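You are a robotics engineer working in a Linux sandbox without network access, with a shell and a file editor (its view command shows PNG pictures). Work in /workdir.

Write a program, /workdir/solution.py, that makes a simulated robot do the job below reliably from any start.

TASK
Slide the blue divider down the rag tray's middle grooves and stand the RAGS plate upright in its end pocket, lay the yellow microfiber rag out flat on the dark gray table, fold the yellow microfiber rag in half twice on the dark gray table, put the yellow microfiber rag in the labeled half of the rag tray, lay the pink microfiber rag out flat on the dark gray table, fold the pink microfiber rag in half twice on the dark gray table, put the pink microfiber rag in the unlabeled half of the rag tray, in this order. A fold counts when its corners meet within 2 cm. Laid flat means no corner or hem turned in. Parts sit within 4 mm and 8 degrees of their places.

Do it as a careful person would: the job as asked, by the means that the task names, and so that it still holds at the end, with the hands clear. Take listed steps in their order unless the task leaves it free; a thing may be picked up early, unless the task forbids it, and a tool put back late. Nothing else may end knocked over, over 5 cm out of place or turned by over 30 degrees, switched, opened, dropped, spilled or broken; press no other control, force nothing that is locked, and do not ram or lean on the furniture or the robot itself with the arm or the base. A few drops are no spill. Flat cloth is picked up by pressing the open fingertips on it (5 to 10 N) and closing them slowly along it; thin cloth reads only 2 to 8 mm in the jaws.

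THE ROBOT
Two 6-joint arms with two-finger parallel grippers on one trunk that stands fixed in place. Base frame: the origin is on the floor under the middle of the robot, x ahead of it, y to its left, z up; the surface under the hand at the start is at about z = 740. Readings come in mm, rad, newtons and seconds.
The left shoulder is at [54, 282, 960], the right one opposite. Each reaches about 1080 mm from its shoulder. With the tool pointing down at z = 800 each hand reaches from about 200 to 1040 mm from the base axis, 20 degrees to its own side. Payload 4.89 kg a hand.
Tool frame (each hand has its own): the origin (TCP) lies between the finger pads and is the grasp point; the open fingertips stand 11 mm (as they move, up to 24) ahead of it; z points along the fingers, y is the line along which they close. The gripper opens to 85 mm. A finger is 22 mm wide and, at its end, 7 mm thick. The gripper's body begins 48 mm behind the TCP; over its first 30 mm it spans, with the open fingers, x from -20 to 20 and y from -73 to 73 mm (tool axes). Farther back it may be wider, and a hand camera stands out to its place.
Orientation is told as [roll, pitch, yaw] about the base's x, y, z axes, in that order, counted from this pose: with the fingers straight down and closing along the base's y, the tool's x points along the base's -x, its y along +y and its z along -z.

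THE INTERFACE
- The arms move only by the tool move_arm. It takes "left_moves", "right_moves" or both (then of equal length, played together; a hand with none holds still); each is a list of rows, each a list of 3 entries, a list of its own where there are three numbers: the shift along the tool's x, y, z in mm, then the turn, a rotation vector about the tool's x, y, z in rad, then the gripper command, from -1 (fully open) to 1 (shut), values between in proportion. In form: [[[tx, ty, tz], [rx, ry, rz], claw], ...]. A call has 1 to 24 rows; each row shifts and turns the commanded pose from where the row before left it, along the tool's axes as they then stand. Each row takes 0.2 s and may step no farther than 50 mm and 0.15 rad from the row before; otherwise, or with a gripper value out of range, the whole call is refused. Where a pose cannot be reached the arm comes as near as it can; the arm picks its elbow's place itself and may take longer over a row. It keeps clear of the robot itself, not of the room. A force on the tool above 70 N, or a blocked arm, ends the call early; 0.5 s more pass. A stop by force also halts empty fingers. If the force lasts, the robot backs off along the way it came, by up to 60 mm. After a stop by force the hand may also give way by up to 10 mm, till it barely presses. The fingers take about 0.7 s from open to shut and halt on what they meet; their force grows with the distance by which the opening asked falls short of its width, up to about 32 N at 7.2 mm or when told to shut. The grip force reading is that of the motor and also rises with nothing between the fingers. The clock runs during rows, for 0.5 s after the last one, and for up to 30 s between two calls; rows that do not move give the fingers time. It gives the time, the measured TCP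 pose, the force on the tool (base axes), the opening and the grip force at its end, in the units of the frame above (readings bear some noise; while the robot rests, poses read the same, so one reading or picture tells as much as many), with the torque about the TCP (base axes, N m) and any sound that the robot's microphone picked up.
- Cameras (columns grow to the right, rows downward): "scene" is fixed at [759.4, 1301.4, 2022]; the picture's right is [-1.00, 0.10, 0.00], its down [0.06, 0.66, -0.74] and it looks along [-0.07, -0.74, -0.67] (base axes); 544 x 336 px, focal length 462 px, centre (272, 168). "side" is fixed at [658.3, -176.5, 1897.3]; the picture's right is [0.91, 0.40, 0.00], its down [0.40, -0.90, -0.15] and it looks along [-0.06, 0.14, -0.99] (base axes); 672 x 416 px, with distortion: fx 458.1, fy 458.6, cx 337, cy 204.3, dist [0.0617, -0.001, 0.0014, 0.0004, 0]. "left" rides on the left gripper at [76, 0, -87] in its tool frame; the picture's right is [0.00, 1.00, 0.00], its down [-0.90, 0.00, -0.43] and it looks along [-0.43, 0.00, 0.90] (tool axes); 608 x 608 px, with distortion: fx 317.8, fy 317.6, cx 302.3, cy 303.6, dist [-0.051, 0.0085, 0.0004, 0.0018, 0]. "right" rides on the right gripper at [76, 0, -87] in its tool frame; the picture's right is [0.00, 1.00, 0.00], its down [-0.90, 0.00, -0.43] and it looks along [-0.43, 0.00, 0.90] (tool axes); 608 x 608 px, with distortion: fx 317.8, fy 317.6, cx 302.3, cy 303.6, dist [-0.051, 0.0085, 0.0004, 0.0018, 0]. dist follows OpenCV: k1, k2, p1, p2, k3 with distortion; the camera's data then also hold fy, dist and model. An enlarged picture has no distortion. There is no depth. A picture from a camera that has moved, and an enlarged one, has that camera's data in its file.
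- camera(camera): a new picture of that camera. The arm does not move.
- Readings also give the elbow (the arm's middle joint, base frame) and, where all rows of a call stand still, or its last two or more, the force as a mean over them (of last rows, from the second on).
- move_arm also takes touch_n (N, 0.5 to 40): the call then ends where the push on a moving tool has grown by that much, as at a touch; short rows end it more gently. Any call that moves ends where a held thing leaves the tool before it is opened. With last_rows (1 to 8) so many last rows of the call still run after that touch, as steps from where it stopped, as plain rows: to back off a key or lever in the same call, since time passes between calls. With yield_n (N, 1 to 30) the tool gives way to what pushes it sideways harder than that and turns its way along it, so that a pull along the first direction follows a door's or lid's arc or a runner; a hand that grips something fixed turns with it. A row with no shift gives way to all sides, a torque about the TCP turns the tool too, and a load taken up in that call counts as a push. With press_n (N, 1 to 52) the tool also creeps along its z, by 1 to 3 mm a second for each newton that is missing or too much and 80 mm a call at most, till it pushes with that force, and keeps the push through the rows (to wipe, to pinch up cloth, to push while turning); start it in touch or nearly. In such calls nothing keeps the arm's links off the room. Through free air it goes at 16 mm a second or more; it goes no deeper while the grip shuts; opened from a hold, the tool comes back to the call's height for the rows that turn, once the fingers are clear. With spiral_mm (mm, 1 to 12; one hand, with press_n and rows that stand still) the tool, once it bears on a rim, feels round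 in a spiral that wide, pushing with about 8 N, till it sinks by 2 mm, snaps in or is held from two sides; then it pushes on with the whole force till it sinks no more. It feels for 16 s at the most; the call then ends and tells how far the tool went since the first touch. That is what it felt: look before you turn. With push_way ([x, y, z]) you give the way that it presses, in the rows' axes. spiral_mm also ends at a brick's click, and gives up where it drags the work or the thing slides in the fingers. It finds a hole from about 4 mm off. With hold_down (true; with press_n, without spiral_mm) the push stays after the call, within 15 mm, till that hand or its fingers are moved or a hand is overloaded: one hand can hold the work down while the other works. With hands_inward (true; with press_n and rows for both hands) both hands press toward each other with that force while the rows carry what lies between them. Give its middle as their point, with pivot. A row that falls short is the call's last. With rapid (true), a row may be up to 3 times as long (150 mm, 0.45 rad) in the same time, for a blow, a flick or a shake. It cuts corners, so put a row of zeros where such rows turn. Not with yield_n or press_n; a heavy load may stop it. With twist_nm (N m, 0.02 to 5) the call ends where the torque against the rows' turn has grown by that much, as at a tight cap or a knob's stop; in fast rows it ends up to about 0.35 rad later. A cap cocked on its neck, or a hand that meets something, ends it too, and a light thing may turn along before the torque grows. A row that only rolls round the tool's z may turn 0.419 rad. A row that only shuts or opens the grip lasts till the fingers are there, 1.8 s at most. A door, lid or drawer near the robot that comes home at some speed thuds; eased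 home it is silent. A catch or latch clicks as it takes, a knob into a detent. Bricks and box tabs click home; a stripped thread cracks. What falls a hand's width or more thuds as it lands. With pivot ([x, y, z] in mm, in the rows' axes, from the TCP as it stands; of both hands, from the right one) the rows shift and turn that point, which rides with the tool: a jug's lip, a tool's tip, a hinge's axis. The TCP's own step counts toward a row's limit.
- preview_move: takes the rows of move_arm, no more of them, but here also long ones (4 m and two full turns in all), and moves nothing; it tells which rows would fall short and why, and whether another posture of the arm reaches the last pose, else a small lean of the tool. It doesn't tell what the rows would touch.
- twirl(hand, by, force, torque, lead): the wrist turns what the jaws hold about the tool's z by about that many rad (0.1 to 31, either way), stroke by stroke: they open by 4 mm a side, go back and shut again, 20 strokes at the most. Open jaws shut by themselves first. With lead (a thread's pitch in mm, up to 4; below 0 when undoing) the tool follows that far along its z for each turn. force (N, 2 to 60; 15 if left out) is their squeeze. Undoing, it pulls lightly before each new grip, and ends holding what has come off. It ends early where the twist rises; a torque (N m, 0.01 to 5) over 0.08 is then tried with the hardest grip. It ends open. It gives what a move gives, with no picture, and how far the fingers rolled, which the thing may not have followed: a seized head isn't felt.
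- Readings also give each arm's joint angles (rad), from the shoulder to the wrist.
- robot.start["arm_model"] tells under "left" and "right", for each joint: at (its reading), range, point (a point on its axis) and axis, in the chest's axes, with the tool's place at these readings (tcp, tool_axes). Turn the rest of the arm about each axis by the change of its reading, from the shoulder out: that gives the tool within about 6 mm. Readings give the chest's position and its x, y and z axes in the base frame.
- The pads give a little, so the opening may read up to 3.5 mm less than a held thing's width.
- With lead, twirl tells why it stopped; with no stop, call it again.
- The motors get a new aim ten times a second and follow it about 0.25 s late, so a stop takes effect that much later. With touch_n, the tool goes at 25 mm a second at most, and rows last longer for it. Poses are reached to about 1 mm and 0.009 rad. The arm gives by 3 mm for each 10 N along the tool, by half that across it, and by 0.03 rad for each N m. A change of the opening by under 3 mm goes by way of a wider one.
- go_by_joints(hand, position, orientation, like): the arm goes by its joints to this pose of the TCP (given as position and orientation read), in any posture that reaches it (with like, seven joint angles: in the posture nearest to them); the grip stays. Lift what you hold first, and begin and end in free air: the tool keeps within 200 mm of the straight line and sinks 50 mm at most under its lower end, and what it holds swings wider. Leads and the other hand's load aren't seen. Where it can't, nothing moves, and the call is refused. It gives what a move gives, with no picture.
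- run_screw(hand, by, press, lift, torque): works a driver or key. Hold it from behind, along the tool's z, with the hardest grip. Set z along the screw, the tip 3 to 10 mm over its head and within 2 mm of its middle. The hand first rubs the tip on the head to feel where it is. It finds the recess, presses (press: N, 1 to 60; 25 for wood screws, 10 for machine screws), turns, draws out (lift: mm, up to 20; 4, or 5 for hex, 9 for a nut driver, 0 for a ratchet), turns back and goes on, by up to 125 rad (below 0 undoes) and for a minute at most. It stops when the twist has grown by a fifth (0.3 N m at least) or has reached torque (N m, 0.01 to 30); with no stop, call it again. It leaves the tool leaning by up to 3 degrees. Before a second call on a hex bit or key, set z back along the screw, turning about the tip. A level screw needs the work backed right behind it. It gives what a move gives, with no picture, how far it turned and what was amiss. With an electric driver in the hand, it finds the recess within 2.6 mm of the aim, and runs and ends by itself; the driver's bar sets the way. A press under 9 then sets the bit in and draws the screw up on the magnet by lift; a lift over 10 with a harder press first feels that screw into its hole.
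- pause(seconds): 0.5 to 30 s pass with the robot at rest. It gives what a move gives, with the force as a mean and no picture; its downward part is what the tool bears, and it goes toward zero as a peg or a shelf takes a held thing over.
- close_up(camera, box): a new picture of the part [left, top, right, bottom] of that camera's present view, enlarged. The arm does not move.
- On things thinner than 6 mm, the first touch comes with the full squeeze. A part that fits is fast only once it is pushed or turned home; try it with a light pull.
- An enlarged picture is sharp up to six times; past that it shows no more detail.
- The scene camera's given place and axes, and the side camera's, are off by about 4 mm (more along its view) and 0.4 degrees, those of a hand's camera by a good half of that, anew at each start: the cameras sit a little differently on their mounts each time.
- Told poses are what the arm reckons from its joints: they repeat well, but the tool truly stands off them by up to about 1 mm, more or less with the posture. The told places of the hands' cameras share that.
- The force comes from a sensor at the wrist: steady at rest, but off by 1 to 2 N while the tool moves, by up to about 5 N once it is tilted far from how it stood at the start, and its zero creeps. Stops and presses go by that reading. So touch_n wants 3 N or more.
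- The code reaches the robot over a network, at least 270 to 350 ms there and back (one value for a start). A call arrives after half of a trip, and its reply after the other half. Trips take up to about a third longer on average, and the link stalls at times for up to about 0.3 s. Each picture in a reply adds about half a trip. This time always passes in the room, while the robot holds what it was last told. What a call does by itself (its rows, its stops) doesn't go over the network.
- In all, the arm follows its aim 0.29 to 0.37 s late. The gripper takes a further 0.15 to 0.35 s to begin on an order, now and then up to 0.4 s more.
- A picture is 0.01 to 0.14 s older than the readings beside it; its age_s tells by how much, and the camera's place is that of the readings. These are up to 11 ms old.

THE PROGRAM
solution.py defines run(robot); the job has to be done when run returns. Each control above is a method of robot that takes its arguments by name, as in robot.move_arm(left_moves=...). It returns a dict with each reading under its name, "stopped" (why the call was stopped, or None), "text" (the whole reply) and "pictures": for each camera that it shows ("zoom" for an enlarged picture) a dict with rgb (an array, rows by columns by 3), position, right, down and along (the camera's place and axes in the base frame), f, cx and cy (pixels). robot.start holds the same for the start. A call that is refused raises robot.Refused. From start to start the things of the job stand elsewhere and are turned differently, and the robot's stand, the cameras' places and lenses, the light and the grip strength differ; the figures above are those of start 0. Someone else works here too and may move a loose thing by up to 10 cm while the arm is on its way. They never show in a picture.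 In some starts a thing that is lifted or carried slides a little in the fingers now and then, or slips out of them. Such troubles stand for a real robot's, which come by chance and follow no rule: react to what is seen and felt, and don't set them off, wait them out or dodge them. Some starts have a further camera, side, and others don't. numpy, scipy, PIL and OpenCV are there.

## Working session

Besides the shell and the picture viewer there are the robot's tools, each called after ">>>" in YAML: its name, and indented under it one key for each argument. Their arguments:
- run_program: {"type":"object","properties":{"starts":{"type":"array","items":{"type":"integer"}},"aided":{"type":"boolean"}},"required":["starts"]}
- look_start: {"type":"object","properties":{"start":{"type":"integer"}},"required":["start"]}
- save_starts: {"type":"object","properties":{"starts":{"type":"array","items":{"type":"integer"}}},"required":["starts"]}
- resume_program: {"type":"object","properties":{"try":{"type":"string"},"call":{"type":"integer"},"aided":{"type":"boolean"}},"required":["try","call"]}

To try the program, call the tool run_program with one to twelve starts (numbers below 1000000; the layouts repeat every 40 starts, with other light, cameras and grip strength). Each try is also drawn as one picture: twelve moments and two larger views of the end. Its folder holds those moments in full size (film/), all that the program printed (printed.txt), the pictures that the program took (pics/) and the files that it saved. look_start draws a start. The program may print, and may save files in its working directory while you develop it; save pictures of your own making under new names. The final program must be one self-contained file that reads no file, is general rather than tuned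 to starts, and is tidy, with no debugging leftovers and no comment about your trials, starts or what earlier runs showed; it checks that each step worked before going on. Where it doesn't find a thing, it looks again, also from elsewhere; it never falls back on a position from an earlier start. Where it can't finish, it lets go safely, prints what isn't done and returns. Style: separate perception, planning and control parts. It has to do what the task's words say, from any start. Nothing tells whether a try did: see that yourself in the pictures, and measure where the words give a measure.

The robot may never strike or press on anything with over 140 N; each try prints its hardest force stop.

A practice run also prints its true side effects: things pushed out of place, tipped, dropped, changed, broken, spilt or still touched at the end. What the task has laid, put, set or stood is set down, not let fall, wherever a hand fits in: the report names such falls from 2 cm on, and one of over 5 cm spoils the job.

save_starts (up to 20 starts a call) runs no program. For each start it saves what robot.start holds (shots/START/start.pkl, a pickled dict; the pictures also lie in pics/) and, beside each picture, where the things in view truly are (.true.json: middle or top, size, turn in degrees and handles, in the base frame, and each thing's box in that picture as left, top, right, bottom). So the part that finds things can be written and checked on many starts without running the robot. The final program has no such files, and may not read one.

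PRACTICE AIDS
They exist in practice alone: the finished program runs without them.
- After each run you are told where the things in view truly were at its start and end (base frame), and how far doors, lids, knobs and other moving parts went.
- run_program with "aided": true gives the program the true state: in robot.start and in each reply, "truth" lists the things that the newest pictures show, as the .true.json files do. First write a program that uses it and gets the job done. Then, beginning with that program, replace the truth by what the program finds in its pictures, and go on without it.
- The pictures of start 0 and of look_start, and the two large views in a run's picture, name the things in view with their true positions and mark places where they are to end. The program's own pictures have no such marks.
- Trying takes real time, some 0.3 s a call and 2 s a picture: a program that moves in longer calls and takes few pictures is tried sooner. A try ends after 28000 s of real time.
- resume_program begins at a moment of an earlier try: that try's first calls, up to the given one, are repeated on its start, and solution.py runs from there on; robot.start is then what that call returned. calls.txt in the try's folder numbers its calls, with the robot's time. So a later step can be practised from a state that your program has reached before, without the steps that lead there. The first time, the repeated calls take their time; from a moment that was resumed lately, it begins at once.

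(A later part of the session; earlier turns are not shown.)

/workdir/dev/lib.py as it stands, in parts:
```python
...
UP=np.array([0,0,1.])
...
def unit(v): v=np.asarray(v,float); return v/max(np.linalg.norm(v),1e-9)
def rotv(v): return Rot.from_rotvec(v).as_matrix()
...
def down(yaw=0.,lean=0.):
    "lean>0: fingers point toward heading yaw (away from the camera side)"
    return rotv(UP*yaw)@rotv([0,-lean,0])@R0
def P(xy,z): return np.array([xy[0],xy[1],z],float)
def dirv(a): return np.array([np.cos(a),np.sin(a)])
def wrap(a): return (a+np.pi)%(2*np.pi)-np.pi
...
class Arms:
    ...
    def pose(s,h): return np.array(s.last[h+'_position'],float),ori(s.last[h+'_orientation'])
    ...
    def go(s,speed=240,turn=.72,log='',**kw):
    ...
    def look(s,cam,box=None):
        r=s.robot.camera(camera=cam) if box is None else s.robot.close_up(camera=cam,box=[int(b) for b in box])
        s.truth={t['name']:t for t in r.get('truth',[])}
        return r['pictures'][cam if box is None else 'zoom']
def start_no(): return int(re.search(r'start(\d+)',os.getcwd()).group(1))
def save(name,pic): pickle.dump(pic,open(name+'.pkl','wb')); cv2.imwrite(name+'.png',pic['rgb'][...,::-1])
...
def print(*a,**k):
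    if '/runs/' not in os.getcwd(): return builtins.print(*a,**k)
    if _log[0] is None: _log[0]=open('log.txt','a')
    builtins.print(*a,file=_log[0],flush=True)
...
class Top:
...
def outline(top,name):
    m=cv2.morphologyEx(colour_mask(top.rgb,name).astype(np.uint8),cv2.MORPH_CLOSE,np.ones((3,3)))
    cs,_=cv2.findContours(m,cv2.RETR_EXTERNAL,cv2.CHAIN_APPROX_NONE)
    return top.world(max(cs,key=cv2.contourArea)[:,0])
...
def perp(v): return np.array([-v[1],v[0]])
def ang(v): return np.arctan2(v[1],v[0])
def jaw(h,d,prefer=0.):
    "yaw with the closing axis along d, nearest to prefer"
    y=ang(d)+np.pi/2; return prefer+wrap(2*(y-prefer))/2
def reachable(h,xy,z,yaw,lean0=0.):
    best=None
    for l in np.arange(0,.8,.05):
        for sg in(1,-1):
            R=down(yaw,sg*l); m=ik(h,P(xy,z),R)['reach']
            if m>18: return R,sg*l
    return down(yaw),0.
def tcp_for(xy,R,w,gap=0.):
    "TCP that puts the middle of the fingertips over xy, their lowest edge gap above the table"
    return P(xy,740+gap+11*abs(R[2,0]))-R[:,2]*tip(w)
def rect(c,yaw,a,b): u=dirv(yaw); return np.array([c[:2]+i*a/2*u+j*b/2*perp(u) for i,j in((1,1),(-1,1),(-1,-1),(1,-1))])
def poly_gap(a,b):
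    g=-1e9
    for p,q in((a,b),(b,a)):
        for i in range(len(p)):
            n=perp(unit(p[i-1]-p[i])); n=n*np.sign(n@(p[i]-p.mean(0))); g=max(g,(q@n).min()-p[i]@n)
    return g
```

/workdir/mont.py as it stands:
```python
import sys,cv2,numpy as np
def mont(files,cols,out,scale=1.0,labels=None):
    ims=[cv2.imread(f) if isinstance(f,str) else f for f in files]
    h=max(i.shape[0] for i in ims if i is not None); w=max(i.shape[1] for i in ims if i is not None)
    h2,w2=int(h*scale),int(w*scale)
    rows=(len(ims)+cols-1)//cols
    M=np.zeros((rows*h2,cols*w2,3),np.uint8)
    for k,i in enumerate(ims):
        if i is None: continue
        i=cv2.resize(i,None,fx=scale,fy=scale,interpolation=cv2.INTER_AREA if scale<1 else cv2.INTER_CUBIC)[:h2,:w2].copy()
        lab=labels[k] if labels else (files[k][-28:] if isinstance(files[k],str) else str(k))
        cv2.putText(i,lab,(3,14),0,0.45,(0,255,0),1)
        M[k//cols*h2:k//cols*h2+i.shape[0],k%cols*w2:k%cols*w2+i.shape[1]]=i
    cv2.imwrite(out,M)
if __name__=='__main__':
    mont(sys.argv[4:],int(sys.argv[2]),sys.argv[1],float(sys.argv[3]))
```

View /workdir/v/a.png

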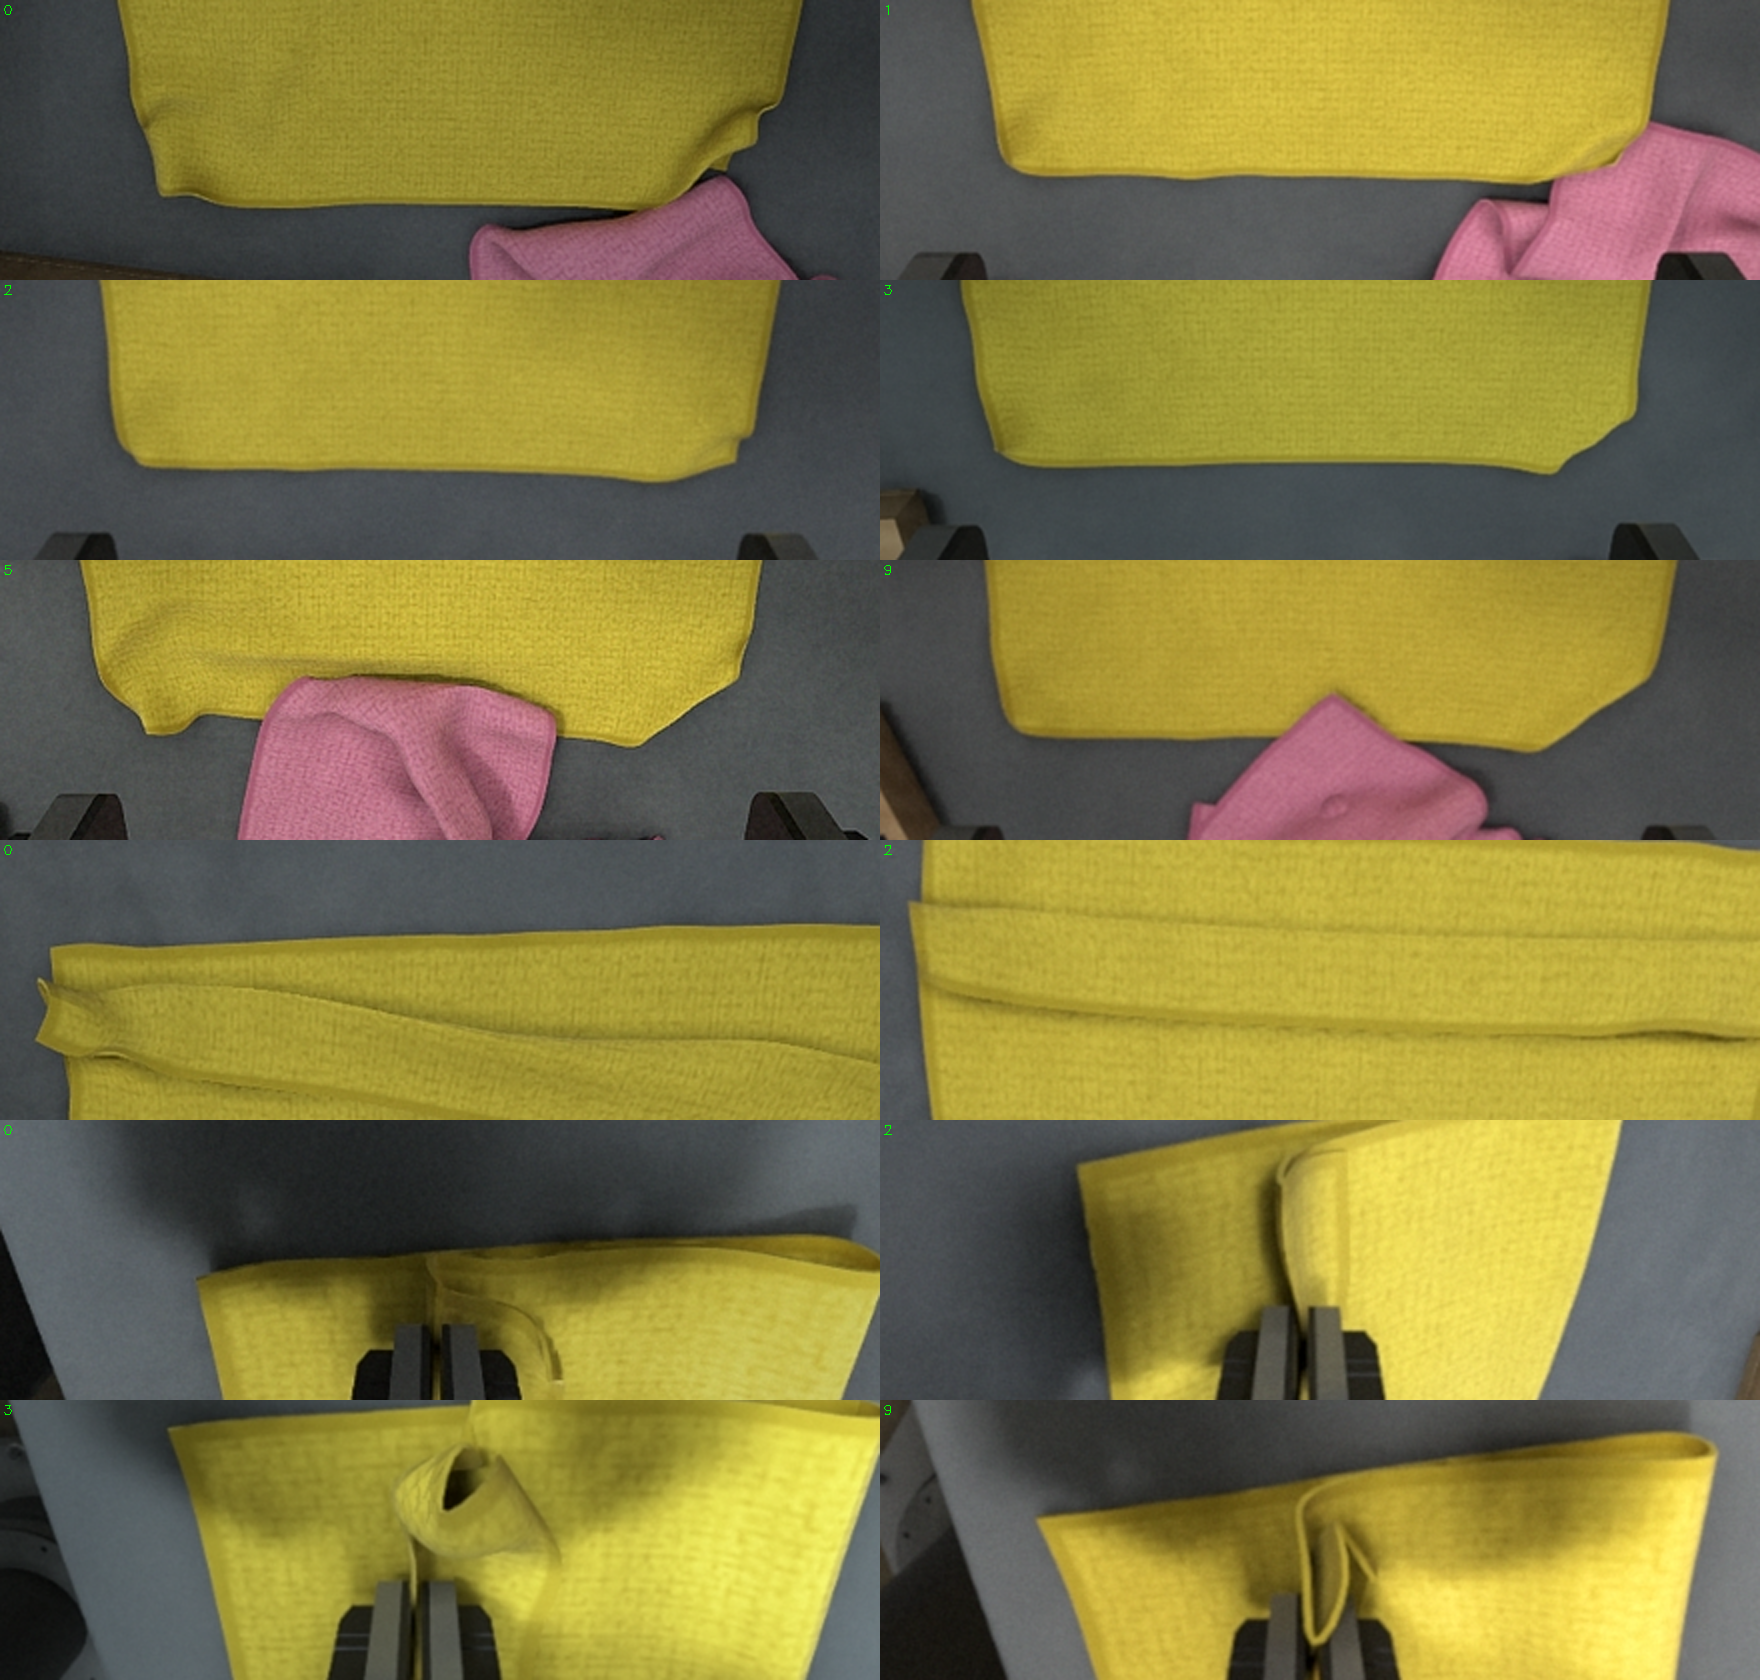

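```bash
cd /workdir; cat > solution.py <<'E'
import sys; sys.path.insert(0,'/workdir/dev')
from lib import *
from lib import print
Y='yellow microfiber rag'; K='pink microfiber rag'
SG=(('left',1),('right',-1))
def run(robot):
    A=Arms(robot); n=start_no()
    T={t['name']:t for t in robot.start['truth']}
    tab=np.array(T['dark gray table']['top']); xf=tab[0]-289; xb=xf+578; yl=tab[1]+605
    dv=T['tray divider']; hold=rect((np.array(dv['centre'])+T['label plate']['centre'])/2,np.radians(dv['yaw']),210,75)
    tray=rect(np.array(T['rag tray']['centre']),np.radians(T['rag tray']['yaw']),196,393)
    yc=next(y for y in np.arange(100,600,10) if min(poly_gap(rect(np.array([xf+175,y]),0,300,300),o) for o in(hold,tray))>35)
    C=np.array([xf+175,yc]); print('spot',C)
    def pinch(g,w=48,F=9,off=3,rows=5):
        pre={};fin={};Rs={}
        for h,(q,d,prefer) in g.items():
            yaw=jaw(h,d,prefer); m=q+d*(w/2-off) if off is not None else q; R,l=reachable(h,m,765,yaw); print(h,'yaw',yaw,'lean',l)
            pre[h]=[(tcp_for(m,R,w,80),R,w),(tcp_for(m,R,w,6),)]
            if off is None: fin[h]=[(None,None,w,2)]+[(tcp_for(m+perp(d)*.6*(i%2),R,w,6),None,w*(1-i/rows)) for i in range(1,rows+1)]
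            else: fin[h]=[(None,None,w,2),(tcp_for(m+d*w/2,R,w,6),None,0,rows)]
        A.go(**pre,log='down',turn=1.5,speed=300)
        A.go(**fin,press_n=F,log='pinch')
    def top(name,c,rag=Y):
        A.go(left=[(P(A.p['left'],max(900,A.p['left'][2])),),(P(c+[10,0],1020),down(0),85)],right=[(P(A.p['right'],max(900,A.p['right'][2])),),([c[0]-50,c[1]-400,1020],down(0),85)],speed=500,turn=2,log='view')
        pic=A.look('left',[100,0,505,405]); save(name,pic); t=A.truth[rag]; oc=np.array(t['own_corners'])
        print('TOP',n,name,t['lies_open'],t['top_z'],t['own_corners'],[round(np.linalg.norm(oc[i]-oc[i-1])) for i in range(4)]); return pic,oc
    c=np.array(T[K]['centre'][:2],float); A.go(right=([450,-350,1000],down(0),85),speed=500,turn=1.5)
    pinch({'left':(c,np.array([0,1.]),0)},w=60,off=None)
    s=np.array([xb-115,yl-130]); R,l=reachable('left',s,900,0)
    A.go(left=[(P(c,950),),(P(s,950),R),(P(s,800),),(P(s,797),None,70,3),(P(s,900),)],log='park')
    pic,oc=top('a',np.array(T[Y]['centre'][:2]))
    t=Top(pic,oc.mean(0),250); o=outline(t,'y'); g={}
    for h,k in(('right',2),('left',3)):
        q=oc[k,:2]; i=np.argmin(np.linalg.norm(o-q,axis=1)); e=[unit(o[(i+s*25)%len(o)]-o[(i+s*4)%len(o)]) for s in(1,-1)]
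        g[h]=(q,unit(e[0]+e[1]),0.)
    pinch(g,w=44)
    goal={}
    for h,sg in SG:
        d=g[h][1]; y0=jaw(h,d,0); dn=unit([1,-sg]); goal[h]=y0+wrap(ang(dn)-ang(d)); print(h,'yaw goal',goal[h])
    x0=xf+250; Rs={h:reachable(h,[x0+50,yc+sg*120],1090,goal[h])[0] for h,sg in SG}
    A.go(**{h:[(P(A.p[h],900),),(P([x0,yc+sg*100],1090),Rs[h])] for h,sg in SG},log='lift')
    r=A.go(**{h:[(P([x0,yc+sg*160],1090),None,None,12)] for h,sg in SG},touch_n=3.5,log='spread')
    print('D',n,A.pose('left')[0][1]-A.pose('right')[0][1],r['left_ft_force'],r['right_ft_force'])
    D=(A.p['left'][1]-A.p['right'][1])/2-3; way={}; rel={}; over=[35,55][n%2]
    for h,sg in SG:
        y=yc+sg*D
        way[h]=[([xf+320,y,1070],),([xf+250,y,990],),([xf+110,y,860],down(goal[h])),([xf+10,y,790],),([xf-over,y,765],),([xf-over-3,y+sg*5,760],None,35,3),([xf-over-20,y+sg*25,755],None,35,2),([xf-over-20,y+sg*25,850],)]
    A.go(**way,speed=200,log='lay')
    pic,oc=top('b',C-[60,0])
    far=sorted(oc[np.argsort(oc[:,0])[2:],:2],key=lambda p:p[1]); v=unit(far[1]-far[0]); u=-perp(v); pre={};fin={}
    for h,q in(('right',far[0]+v*40-u*30),('left',far[1]-v*40-u*30)):
        e=P([xf+290,q[1]],0)[:2]; R,l=reachable(h,e,765,0); pre[h]=[(tcp_for(q,R,30,70),R,30),(tcp_for(q,R,30,4),)]; fin[h]=[(None,None,None,2),(tcp_for(e,R,30,4),)]
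    A.go(**pre,speed=400,turn=2,log='down'); A.go(**fin,speed=100,press_n=4,log='drag')
    pic,oc=top('c',C)
    if A.truth[Y]['lies_open']<.9: return
    far=sorted(oc[np.argsort(oc[:,0])[2:],:2],key=lambda p:p[1]); near=sorted(oc[np.argsort(oc[:,0])[:2],:2],key=lambda p:p[1])
    v=unit(far[1]-far[0]+near[1]-near[0]); u=unit(near[0]+near[1]-far[0]-far[1]); ins=[16,35][n//2%2]; w=[40,55,48][n%3]
    g={'right':((far[0]+near[0])/2+v*ins,u,1.5),'left':((far[1]+near[1])/2-v*ins,u,-1.5)}; pinch(g,w=w,off=None)
    pitch=[.6,0][n//4%2]
    def midfold(g,u,w):
        way={}; L=148-w/2
        for h in g:
            a=g[h][0]; Rv=down(jaw(h,u,g[h][2])); Re=rotv(P(perp(u),0)*pitch)@Rv
            way[h]=[(tcp_for(a+u*s,Q,0,z),Q,o,k) for s,z,Q,o,k in((-10,L*.7,Rv,0,1),(-40,L+12,Rv,0,1),(0,L-15,Rv,0,1),(L-60,50,Re,0,1),(L-15,10,Re,0,1),(L-5,10,Re,30,3),(L+25,22,Re,30,2),(L+35,60,Re,30,1))]
        A.go(**{h:x[:2] for h,x in way.items()},speed=150,log='raise'); A.look('scene'); print('HANG',A.truth[Y]['own_corners'])
        A.go(**{h:x[2:] for h,x in way.items()},speed=150,log='fold')
    midfold(g,u,w)
    pic,oc=top('d',C)
    ys=np.argsort(oc[:,1]); Lc=oc[ys[2:],:2].mean(0); Rc=oc[ys[:2],:2].mean(0); v=unit(Rc-Lc); u=-perp(v)
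    w=[45,60][n%2]; g={'left':((Lc+Rc)/2+u*[65,45][n//2%2],v,0.)}; A.go(right=([400,-400,1000],),speed=500)
    pinch(g,w=w,off=None,F=[9,14,11][n%3]); midfold(g,v,w)
    pic,oc=top('e',C-[70,70])
    o=outline(Top(pic,C-[70,70],200),'y'); sp=o.mean(0); sp=sp+v*((o@v).max()-sp@v)
    A.go(left=([450,500,1050],),speed=500)
    pinch({'right':(sp,-v,0.)},w=50,F=11)
    hf=T['labeled half of the rag tray']; c=np.array(hf['top'][:2]); ty=np.radians(hf['yaw'])
    e=min((dirv(ty+k*np.pi/2) for k in range(4)),key=lambda e:abs(wrap(ang(e)-ang(v))))
    R=rotv(UP*wrap(ang(e)-ang(v)))@down(jaw('right',v,0)); L=105
    A.go(right=[(P(A.p['right'],980),),(tcp_for(c-e*80,R,0,200),R)],log='carry'); save('f',A.look('scene')); print('HANG',A.truth.get(Y))
    A.go(right=[(tcp_for(c+e*s,R,0,z),None,o,k) for s,z,o,k in((-75,L+10,0,1),(-50,L-20,0,1),(0,45,0,1),(30,12,0,1),(40,12,30,3),(55,25,30,2),(55,90,30,1))]+[(P(c,980),down(0),85)],speed=150,log='put')
    save('g',A.look('right',[150,50,450,350])); t=A.truth[Y]; oc=np.array(t['own_corners']); print('TOP',n,'g',t['lies_open'],t['top_z'],t['own_corners'],[round(np.linalg.norm(oc[i]-oc[i-1])) for i in range(4)])
E
```

```text
(no output)
```

>>> run_program:
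  starts: [0,1,2,3,5,9,10,16]
  aided: true

```text
start 0: the program ran to its end; ended at 45 s after 17 calls; force stops 1, the hardest at 70 N; side effects: none; picture: runs/006_start0/film.png
truly, at the start (base frame, mm): rag tray middle [617.0, -273.0, 765.0], turned -9.0 degrees; tray divider middle [838.0, 7.0, 775.0], turned -99.0 degrees; label plate middle [794.0, 13.0, 775.0], turned -99.0 degrees; yellow microfiber rag middle [556.0, 321.0, 761.0], its own corners [[596.0, 382.0, 741.0], [510.0, 313.0, 748.0], [464.0, 215.0, 741.0], [642.0, 342.0, 744.0]], 31% lying open; dark gray table top [700.0, -5.0, 740.0], turned -90.0 degrees; labeled half of the rag tray top [602.0, -363.0, 743.0], turned -9.0 degrees; pink microfiber rag middle [807.0, 263.0, 764.0], its own corners [[825.0, 380.0, 741.0], [810.0, 277.0, 741.0], [911.0, 203.0, 761.0], [759.0, 257.0, 741.0]], 27% lying open; unlabeled half of the rag tray top [634.0, -174.0, 743.0], turned -9.0 degrees; divider holder middle [816.0, 10.0, 754.0], turned -99.0 degrees
truly, at the end (base frame, mm): rag tray middle [617.0, -273.0, 765.0], turned -9.0 degrees; tray divider middle [838.0, 7.0, 775.0], turned -99.0 degrees; label plate middle [794.0, 13.0, 775.0], turned -99.0 degrees; yellow microfiber rag middle [611.0, 139.0, 747.0], its own corners [[674.0, 265.0, 741.0], [740.0, 86.0, 741.0], [473.0, 54.0, 741.0], [503.0, 252.0, 746.0]], 63% lying open; dark gray table top [700.0, -5.0, 740.0], turned -90.0 degrees; labeled half of the rag tray top [602.0, -363.0, 743.0], turned -9.0 degrees; pink microfiber rag middle [876.0, 471.0, 760.0], its own corners [[915.0, 570.0, 741.0], [890.0, 455.0, 743.0], [980.0, 433.0, 741.0], [838.0, 456.0, 741.0]], 21% lying open; unlabeled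 half of the rag tray top [634.0, -174.0, 743.0], turned -9.0 degrees; divider holder middle [816.0, 10.0, 754.0], turned -99.0 degrees

start 1: the program ran to its end; ended at 45 s after 17 calls; force stops 0; side effects: none; picture: runs/006_start1/film.png
truly, at the start (base frame, mm): rag tray middle [753.0, -412.0, 765.0], turned -83.0 degrees; tray divider middle [877.0, -129.0, 775.0], turned -71.0 degrees; label plate middle [836.0, -143.0, 775.0], turned -71.0 degrees; yellow microfiber rag middle [533.0, 157.0, 759.0], its own corners [[533.0, 233.0, 741.0], [498.0, 135.0, 743.0], [546.0, 9.0, 741.0], [589.0, 225.0, 743.0]], 30% lying open; dark gray table top [700.0, -105.0, 740.0], turned -90.0 degrees; labeled half of the rag tray top [662.0, -423.0, 743.0], turned -83.0 degrees; pink microfiber rag middle [757.0, 266.0, 761.0], its own corners [[822.0, 342.0, 741.0], [768.0, 272.0, 741.0], [840.0, 173.0, 741.0], [665.0, 192.0, 745.0]], 26% lying open; unlabeled half of the rag tray top [853.0, -400.0, 743.0], turned -83.0 degrees
truly, at the end (base frame, mm): rag tray middle [753.0, -412.0, 765.0], turned -83.0 degrees; tray divider middle [877.0, -129.0, 775.0], turned -71.0 degrees; label plate middle [836.0, -143.0, 775.0], turned -71.0 degrees; yellow microfiber rag middle [636.0, 114.0, 746.0], its own corners [[722.0, 223.0, 741.0], [738.0, -6.0, 741.0], [469.0, 36.0, 746.0], [524.0, 227.0, 750.0]], 67% lying open; dark gray table top [700.0, -105.0, 740.0], turned -90.0 degrees; labeled half of the rag tray top [662.0, -423.0, 743.0], turned -83.0 degrees; pink microfiber rag middle [874.0, 379.0, 759.0], its own corners [[951.0, 420.0, 752.0], [846.0, 368.0, 741.0], [935.0, 368.0, 741.0], [809.0, 333.0, 742.0]], 20% lying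 open; unlabeled half of the rag tray top [853.0, -400.0, 743.0], turned -83.0 degrees; divider holder middle [857.0, -136.0, 754.0], turned -71.0 degrees

start 2: the program ran to its end; ended at 44 s after 17 calls; force stops 0; side effects: none; picture: runs/006_start2/film.png
truly, at the start (base frame, mm): rag tray middle [715.0, -385.0, 765.0], turned -33.0 degrees; tray divider middle [869.0, -21.0, 775.0], turned -83.0 degrees; label plate middle [825.0, -26.0, 775.0], turned -83.0 degrees; yellow microfiber rag middle [539.0, 327.0, 760.0], its own corners [[536.0, 416.0, 741.0], [493.0, 324.0, 741.0], [516.0, 176.0, 741.0], [589.0, 387.0, 742.0]], 30% lying open; dark gray table top [700.0, -5.0, 740.0], turned -90.0 degrees; labeled half of the rag tray top [665.0, -462.0, 743.0], turned -33.0 degrees; pink microfiber rag middle [835.0, 343.0, 762.0], its own corners [[784.0, 451.0, 741.0], [821.0, 342.0, 741.0], [956.0, 310.0, 745.0], [775.0, 317.0, 741.0]], 24% lying open; unlabeled half of the rag tray top [769.0, -300.0, 743.0], turned -33.0 degrees
truly, at the end (base frame, mm): rag tray middle [715.0, -385.0, 765.0], turned -33.0 degrees; tray divider middle [869.0, -21.0, 775.0], turned -83.0 degrees; label plate middle [825.0, -26.0, 775.0], turned -83.0 degrees; yellow microfiber rag middle [618.0, 99.0, 748.0], its own corners [[726.0, 226.0, 741.0], [736.0, 27.0, 741.0], [481.0, 5.0, 741.0], [472.0, 186.0, 741.0]], 61% lying open; dark gray table top [700.0, -5.0, 740.0], turned -90.0 degrees; labeled half of the rag tray top [665.0, -462.0, 743.0], turned -33.0 degrees; pink microfiber rag middle [875.0, 468.0, 759.0], its own corners [[852.0, 527.0, 742.0], [840.0, 426.0, 741.0], [954.0, 501.0, 741.0], [815.0, 409.0, 741.0]],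 21% lying open; unlabeled half of the rag tray top [769.0, -300.0, 743.0], turned -33.0 degrees; divider holder middle [847.0, -24.0, 754.0], turned -83.0 degrees

start 3: the program crashed; ended at 30 s after 12 calls; force stops 0; side effects: yellow rag is still touched; picture: runs/006_start3/film.png
truly, at the start (base frame, mm): rag tray middle [766.0, -413.0, 765.0], turned 83.0 degrees; tray divider middle [908.0, -7.0, 775.0], turned -86.0 degrees; label plate middle [864.0, -10.0, 775.0], turned -86.0 degrees; yellow microfiber rag middle [617.0, 240.0, 758.0], its own corners [[654.0, 318.0, 741.0], [562.0, 261.0, 741.0], [574.0, 95.0, 741.0], [688.0, 288.0, 741.0]], 31% lying open; dark gray table top [800.0, -55.0, 740.0], turned -90.0 degrees; labeled half of the rag tray top [856.0, -424.0, 743.0], turned 83.0 degrees; pink microfiber rag middle [847.0, 234.0, 764.0], its own corners [[825.0, 339.0, 741.0], [861.0, 236.0, 741.0], [950.0, 196.0, 741.0], [761.0, 220.0, 741.0]], 23% lying open; unlabeled half of the rag tray top [666.0, -400.0, 743.0], turned 83.0 degrees; divider holder middle [886.0, -8.0, 754.0], turned -86.0 degrees
truly, at the end (base frame, mm): rag tray middle [766.0, -413.0, 765.0], turned 83.0 degrees; tray divider middle [908.0, -7.0, 775.0], turned -86.0 degrees; label plate middle [864.0, -10.0, 775.0], turned -86.0 degrees; yellow microfiber rag middle [727.0, 283.0, 904.0], its own corners [[742.0, 424.0, 804.0], [680.0, 184.0, 757.0], [714.0, 155.0, 1024.0], [764.0, 370.0, 1032.0]], 17% lying open; dark gray table top [800.0, -55.0, 740.0], turned -90.0 degrees; labeled half of the rag tray top [856.0, -424.0, 743.0], turned 83.0 degrees; pink microfiber rag middle [981.0, 422.0, 763.0], its own corners [[988.0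, 419.0, 741.0], [952.0, 428.0, 741.0], [1060.0, 411.0, 741.0], [905.0, 453.0, 741.0]], 18% lying open; unlabeled half of the rag tray top [666.0, -400.0, 743.0], turned 83.0 degrees; divider holder middle [886.0, -8.0, 754.0], turned -86.0 degrees
Traceback (most recent call last):
  File "solution.py", line 48, in run
    A.go(**way,speed=200,log='lay')
    ~~~~^^^^^^^^^^^^^^^^^^^^^^^^^^^
  File "/workdir/dev/lib.py", line 60, in go
    s.last=r=s.robot.move_arm(**args,**kw)
             ~~~~~~~~~~~~~~~~^^^^^^^^^^^^^
Refused: row 1 steps farther than a row can; nothing moved

start 5: the program ran to its end; ended at 53 s after 17 calls; force stops 0; side effects: none; picture: runs/006_start5/film.png
truly, at the start (base frame, mm): rag tray middle [577.0, -434.0, 765.0], turned -10.0 degrees; tray divider middle [821.0, -219.0, 775.0], turned -91.0 degrees; label plate middle [777.0, -218.0, 775.0], turned -91.0 degrees; yellow microfiber rag middle [505.0, 171.0, 756.0], its own corners [[546.0, 241.0, 741.0], [463.0, 176.0, 763.0], [439.0, 50.0, 743.0], [585.0, 208.0, 742.0]], 29% lying open; dark gray table top [700.0, -155.0, 740.0], turned -90.0 degrees; labeled half of the rag tray top [562.0, -524.0, 743.0], turned -10.0 degrees; pink microfiber rag middle [788.0, 116.0, 763.0], its own corners [[846.0, 201.0, 741.0], [790.0, 142.0, 741.0], [868.0, 11.0, 754.0], [722.0, 134.0, 741.0]], 30% lying open; unlabeled half of the rag tray top [594.0, -335.0, 743.0], turned -10.0 degrees; divider holder middle [799.0, -219.0, 754.0], turned -91.0 degrees
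truly, at the end (base frame, mm): rag tray middle [577.0, -434.0, 765.0], turned -10.0 degrees; tray divider middle [821.0, -219.0, 775.0], turned -91.0 degrees; label plate middle [777.0, -218.0, 775.0], turned -91.0 degrees; yellow microfiber rag middle [591.0, 102.0, 745.0], its own corners [[715.0, 239.0, 741.0], [736.0, -32.0, 741.0], [444.0, -27.0, 741.0], [445.0, 183.0, 741.0]], 82% lying open; dark gray table top [700.0, -155.0, 740.0], turned -90.0 degrees; labeled half of the rag tray top [562.0, -524.0, 743.0], turned -10.0 degrees; pink microfiber rag middle [880.0, 332.0, 759.0], its own corners [[947.0, 390.0, 741.0], [932.0, 314.0, 742.0], [956.0, 243.0, 742.0], [825.0, 323.0, 741.0]], 21% lying open; unlabeled half of the rag tray top [594.0, -335.0, 743.0], turned -10.0 degrees; divider holder middle [799.0, -219.0, 754.0], turned -91.0 degrees

start 9: the program ran to its end; ended at 45 s after 17 calls; force stops 0; side effects: none; picture: runs/006_start9/film.png
truly, at the start (base frame, mm): rag tray middle [669.0, -468.0, 765.0], turned -10.0 degrees; tray divider middle [738.0, -119.0, 775.0], turned -75.0 degrees; label plate middle [695.0, -131.0, 775.0], turned -75.0 degrees; yellow microfiber rag middle [529.0, 298.0, 756.0], its own corners [[520.0, 374.0, 741.0], [487.0, 282.0, 741.0], [580.0, 147.0, 741.0], [563.0, 379.0, 742.0]], 33% lying open; dark gray table top [650.0, -55.0, 740.0], turned -90.0 degrees; labeled half of the rag tray top [654.0, -558.0, 743.0], turned -10.0 degrees; pink microfiber rag middle [746.0, 198.0, 762.0], its own corners [[785.0, 298.0, 741.0], [743.0, 197.0, 741.0], [828.0, 130.0, 741.0], [640.0, 183.0, 743.0]], 26% lying open; unlabeled half of the rag tray top [685.0, -369.0, 743.0],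 turned -10.0 degrees; divider holder middle [717.0, -125.0, 754.0], turned -75.0 degrees
truly, at the end (base frame, mm): rag tray middle [669.0, -468.0, 765.0], turned -10.0 degrees; tray divider middle [738.0, -119.0, 775.0], turned -75.0 degrees; label plate middle [695.0, -131.0, 775.0], turned -75.0 degrees; yellow microfiber rag middle [580.0, 176.0, 747.0], its own corners [[678.0, 317.0, 741.0], [671.0, 116.0, 741.0], [442.0, 92.0, 741.0], [440.0, 247.0, 749.0]], 62% lying open; dark gray table top [650.0, -55.0, 740.0], turned -90.0 degrees; labeled half of the rag tray top [654.0, -558.0, 743.0], turned -10.0 degrees; pink microfiber rag middle [828.0, 422.0, 766.0], its own corners [[901.0, 487.0, 741.0], [831.0, 407.0, 741.0], [866.0, 407.0, 741.0], [726.0, 395.0, 745.0]], 20% lying open; unlabeled half of the rag tray top [685.0, -369.0, 743.0], turned -10.0 degrees; divider holder middle [717.0, -125.0, 754.0], turned -75.0 degrees

start 10: the program crashed; ended at 34 s after 12 calls; force stops 0; side effects: yellow rag is still touched; picture: runs/006_start10/film.png
truly, at the start (base frame, mm): rag tray middle [723.0, -376.0, 765.0], turned 5.0 degrees; tray divider middle [957.0, -251.0, 775.0], turned -114.0 degrees; label plate middle [917.0, -233.0, 775.0], turned -114.0 degrees; yellow microfiber rag middle [704.0, 215.0, 760.0], its own corners [[717.0, 301.0, 741.0], [674.0, 205.0, 741.0], [678.0, 98.0, 754.0], [763.0, 289.0, 741.0]], 29% lying open; dark gray table top [850.0, -105.0, 740.0], turned -90.0 degrees; labeled half of the rag tray top [731.0, -467.0, 743.0], turned 5.0 degrees; pink microfiber rag middle [927.0, 273.0, 761.0], its own corners [[877.0, 375.0, 741.0], [915.0, 268.0, 741.0], [1039.0, 235.0, 741.0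], [862.0, 240.0, 741.0]], 25% lying open; unlabeled half of the rag tray top [714.0, -276.0, 743.0], turned 5.0 degrees; divider holder middle [937.0, -242.0, 754.0], turned -114.0 degrees
truly, at the end (base frame, mm): rag tray middle [723.0, -376.0, 765.0], turned 5.0 degrees; tray divider middle [957.0, -251.0, 775.0], turned -114.0 degrees; label plate middle [917.0, -233.0, 775.0], turned -114.0 degrees; yellow microfiber rag middle [802.0, 114.0, 939.0], its own corners [[764.0, 254.0, 816.0], [791.0, -18.0, 822.0], [810.0, -15.0, 1052.0], [831.0, 220.0, 1048.0]], 17% lying open; dark gray table top [850.0, -105.0, 740.0], turned -90.0 degrees; labeled half of the rag tray top [731.0, -467.0, 743.0], turned 5.0 degrees; pink microfiber rag middle [1039.0, 374.0, 761.0], its own corners [[1067.0, 385.0, 741.0], [1002.0, 346.0, 748.0], [1121.0, 421.0, 741.0], [994.0, 358.0, 741.0]], 20% lying open; unlabeled half of the rag tray top [714.0, -276.0, 743.0], turned 5.0 degrees; divider holder middle [937.0, -242.0, 754.0], turned -114.0 degrees
Traceback (most recent call last):
  File "solution.py", line 48, in run
    A.go(**way,speed=200,log='lay')
    ~~~~^^^^^^^^^^^^^^^^^^^^^^^^^^^
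  File "/workdir/dev/lib.py", line 60, in go
    s.last=r=s.robot.move_arm(**args,**kw)
             ~~~~~~~~~~~~~~~~^^^^^^^^^^^^^
Refused: row 1 steps farther than a row can; nothing moved

start 16: the program ran to its end; ended at 48 s after 17 calls; force stops 0; side effects: none; picture: runs/006_start16/film.png
truly, at the start (base frame, mm): rag tray middle [664.0, -301.0, 765.0], turned 10.0 degrees; tray divider middle [913.0, -196.0, 775.0], turned -99.0 degrees; label plate middle [869.0, -189.0, 775.0], turned -99.0 degrees; yellow microfiber rag middle [602.0, 165.0, 760.0], its own corners [[613.0, 255.0, 741.0], [561.0, 178.0, 741.0], [573.0, 13.0, 742.0], [664.0, 229.0, 741.0]], 30% lying open; dark gray table top [750.0, -105.0, 740.0], turned -90.0 degrees; labeled half of the rag tray top [681.0, -391.0, 743.0], turned 10.0 degrees; pink microfiber rag middle [823.0, 214.0, 763.0], its own corners [[862.0, 302.0, 741.0], [836.0, 225.0, 741.0], [915.0, 135.0, 741.0], [760.0, 213.0, 741.0]], 23% lying open; unlabeled half of the rag tray top [646.0, -203.0, 743.0], turned 10.0 degrees
truly, at the end (base frame, mm): rag tray middle [664.0, -301.0, 765.0], turned 10.0 degrees; tray divider middle [913.0, -196.0, 775.0], turned -99.0 degrees; label plate middle [869.0, -189.0, 775.0], turned -99.0 degrees; yellow microfiber rag middle [712.0, 108.0, 747.0], its own corners [[749.0, 190.0, 741.0], [799.0, -6.0, 741.0], [554.0, 53.0, 743.0], [594.0, 201.0, 745.0]], 52% lying open; dark gray table top [750.0, -105.0, 740.0], turned -90.0 degrees; labeled half of the rag tray top [681.0, -391.0, 743.0], turned 10.0 degrees; pink microfiber rag middle [919.0, 382.0, 762.0], its own corners [[972.0, 473.0, 741.0], [985.0, 360.0, 742.0], [1005.0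, 343.0, 764.0], [870.0, 387.0, 741.0]], 22% lying open; unlabeled half of the rag tray top [646.0, -203.0, 743.0], turned 10.0 degrees; divider holder middle [891.0, -193.0, 754.0], turned -99.0 degrees
```

```bash
cd /workdir; cat runs/006*/log.txt | grep "^TOP\|^D " | grep -v " [ab] " | sed 's/\.0//g; s/, /,/g'; python3 mont.py v/a.png 8 0.4 $(for n in b c d e g; do for s in 0 1 2 3 5 9 10 16; do echo runs/006_start$s/$n.png; done; done) 2>/dev/null
```

```text
D 0 213.6 [-0.1,0.1,-0.5] [0,-0.6,0]
TOP 0 c 0.63 779 [[674,265,741],[740,86,741],[473,54,741],[503,252,746]] [172,191,269,200]
D 1 212.9 [-0.6,-2.2,0.4] [-0.2,2.2,-0.3]
TOP 1 c 0.67 775 [[722,223,741],[738,-6,741],[469,36,746],[524,227,750]] [198,230,272,199]
D 10 229.29999999999998 [0,-2.6,0.7] [-0.4,2.6,0.1]
D 16 210.3 [-0.3,-2.8,-0.1] [0.3,2.3,-0.5]
TOP 16 c 0.52 772 [[749,190,741],[799,-6,741],[554,53,743],[594,201,745]] [155,202,252,153]
D 2 209.1 [0,-2.4,0] [0,2.1,0.2]
TOP 2 c 0.61 776 [[726,226,741],[736,27,741],[481,5,741],[472,186,741]] [257,199,256,181]
D 3 209.9 [-0.2,-2.8,-1.3] [0.6,1.9,-0.5]
D 5 211 [0.7,-2.5,0.6] [-0.4,2.6,1.1]
TOP 5 c 0.82 773 [[715,239,741],[736,-32,741],[444,-27,741],[445,183,741]] [276,272,292,210]
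D 9 210.20000000000002 [0.7,-1.5,-0.1] [-0.4,1.3,-0.5]
TOP 9 c 0.62 775 [[678,317,741],[671,116,741],[442,92,741],[440,247,749]] [248,201,230,155]
```

View /workdir/v/a.png

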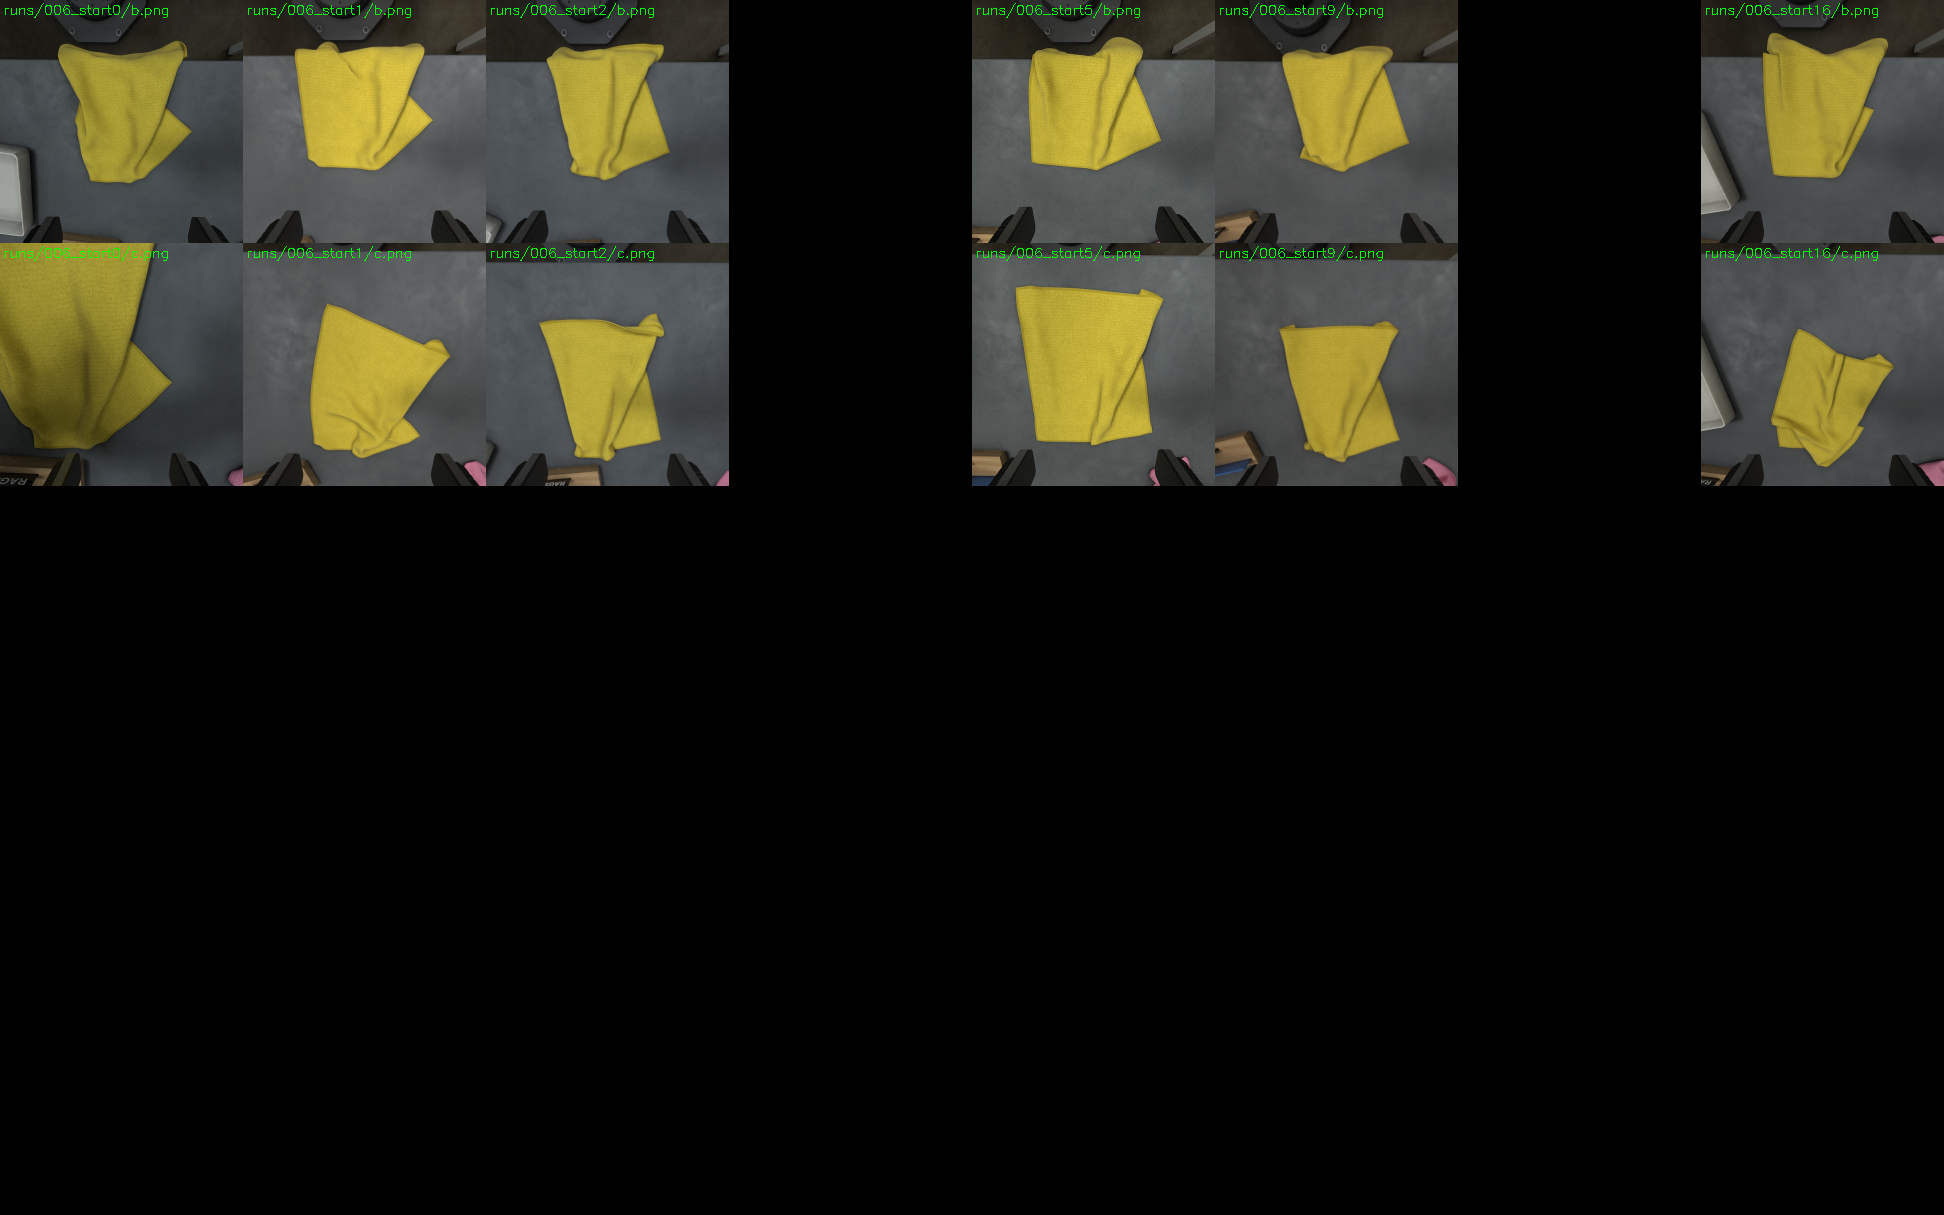

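```bash
cd /workdir; tail -9 runs/006_start0/log.txt | cut -c1-330; echo; tail -7 runs/006_start3/log.txt | cut -c1-300; tail -3 runs/006_start10/log.txt | cut -c1-300; grep -h "resync\|out of reach" runs/006*/log.txt | cut -c1-250
```

```text
TOP 0 b 0.52 775.0 [[518.0, 262.0, 741.0], [611.0, 85.0, 741.0], [402.0, 22.0, 691.0], [392.0, 242.0, 712.0]] [131, 200, 224, 221]
[39.6 +3.0 real 3] down n=7 r [566.1, 107.2, 767.8] F[0.1, 0.0, 0.1] w30.4 l [510.6, 212.8, 768.9] F[-0.4, -0.1, 1.4] w29.5
   resync R right [-0.003 -0.038 -0.052]
   resync R left [ 0.002  0.035 -0.051]
[43.0 +3.4 real 9] drag n=12 r [709.1, 103.9, 765.0] F[28.7, 1.6, 0.9] w30.8 l [693.5, 210.4, 765.2] F[-30.5, -1.5, 7.7] w30.4
   resync R left [ 0.015  0.057 -0.08 ]
   resync R right [-0.015 -0.046 -0.078]
[44.7 +1.7 real 3] view n=7 l [684.7, 196.6, 905.5] F[-0.1, 0.0, 0.1] w62.8 r [694.2, 73.8, 906.5] F[0.9, 0.2, 0.1] w59.2 stops so far: 1, the hardest at 70 N stopped in row 5 (right hand): the force on the tool passed its limit at 70 N (the readings are from after the stop); the commanded pose is now the measured one
TOP 0 c 0.63 779.0 [[674.0, 265.0, 741.0], [740.0, 86.0, 741.0], [473.0, 54.0, 741.0], [503.0, 252.0, 746.0]] [172, 191, 269, 200]

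   resync left [-17.3 -74.1 -36.1]
   resync right [-50.1  35.6 -60.4]
[28.2 +1.6 real 4] spread n=12 l [743.7, 365.5, 1053.5] F[-0.2, -2.8, -1.3] w2.8 r [710.9, 155.6, 1029.6] F[0.6, 1.9, -0.5] w2.0 right hand out of reach, approached as far as the arm can: row 2 (row 2: joint 3 at its end (1 is at the shoulder); short by 9.0 mm and 0.0 rad)
D 3 209.9 [-0.2, -2.8, -1.3] [0.6, 1.9, -0.5]
   resync left [329.2 -37.9 270.5]
   resync R left [ 0.    -0.003 -0.288]
   resync right [276.2   2.7 242.9]
   resync R left [-0.001  0.04  -0.145]
   resync right [299.3  27.9 249.5]
   resync R right [ 0.009  0.004 -0.105]
   resync left [-0.2  0.1 -2.7]
   resync right [ 0.   0.7 -2.9]
   resync R right [-0.003 -0.038 -0.052]
   resync R left [ 0.002  0.035 -0.051]
   resync R left [ 0.015  0.057 -0.08 ]
   resync R right [-0.015 -0.046 -0.078]
   resync left [-0.   1.1 -2.5]
   resync left [ -7.9   4.6 -23.7]
   resync R left [-0.003 -0.008 -0.143]
   resync right [-15.2  14.9 -32.2]
   resync R right [ 0.005  0.004 -0.105]
[29.7 +3.3 real 11] lift n=12 l [803.1, 204.6, 1066.3] F[0.1, 0.5, 0.1] w2.9 r [795.8, 14.9, 1057.8] F[-0.5, -0.1, -0.1] w2.0 right hand out of reach, approached as far as the arm can: row 11 (row 11: joint 3 at its end (1 is at the shoulder); short 
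   resync left [324.1 -18.4 254.4]
   resync R left [-0.001  0.04  -0.145]
   resync right [299.3  27.9 249.5]
   resync R right [ 0.009  0.004 -0.105]
   resync left [ 0.1  0.2 -2.5]
   resync left [-0.3  2.4 -0.9]
   resync left [-0.1  0.2 -3.1]
   resync left [-20.8 -28.5 -44.1]
   resync R left [ 0.002  0.002 -0.289]
   resync right [-53.2 -20.  -65.6]
[26.6 +3.0 real 10] lift n=12 l [740.2, 351.5, 1045.9] F[-0.3, 0.0, -0.4] w2.8 r [707.8, 160.0, 1024.4] F[-0.6, -0.7, -0.6] w2.0 right hand out of reach, approached as far as the arm can: row 10 (row 10: joint 3 at its end (1 is at the shoulder); sho
   resync left [-17.3 -74.1 -36.1]
   resync right [-50.1  35.6 -60.4]
[28.2 +1.6 real 4] spread n=12 l [743.7, 365.5, 1053.5] F[-0.2, -2.8, -1.3] w2.8 r [710.9, 155.6, 1029.6] F[0.6, 1.9, -0.5] w2.0 right hand out of reach, approached as far as the arm can: row 2 (row 2: joint 3 at its end (1 is at the shoulder); short
   resync left [329.2 -37.9 270.5]
   resync R left [ 0.    -0.003 -0.288]
   resync right [276.2   2.7 242.9]
   resync left [ 1.4  2.8 -0.2]
   resync left [0.6 0.5 2.5]
   resync left [ 13.3 -15.8 -91.5]
   resync right [  8.2   9.5 -92.3]
[33.5 +5.0 real 15] lay n=24 l [299.3, 281.3, 758.5] F[1.6, 0.0, 0.0] w35.7 r [294.2, 52.4, 757.7] F[-0.2, 0.4, -0.2] w35.7 left hand out of reach, approached as far as the arm can: row 20 (row 20: the arm would meet the robot's body; short by 8.0 mm
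```

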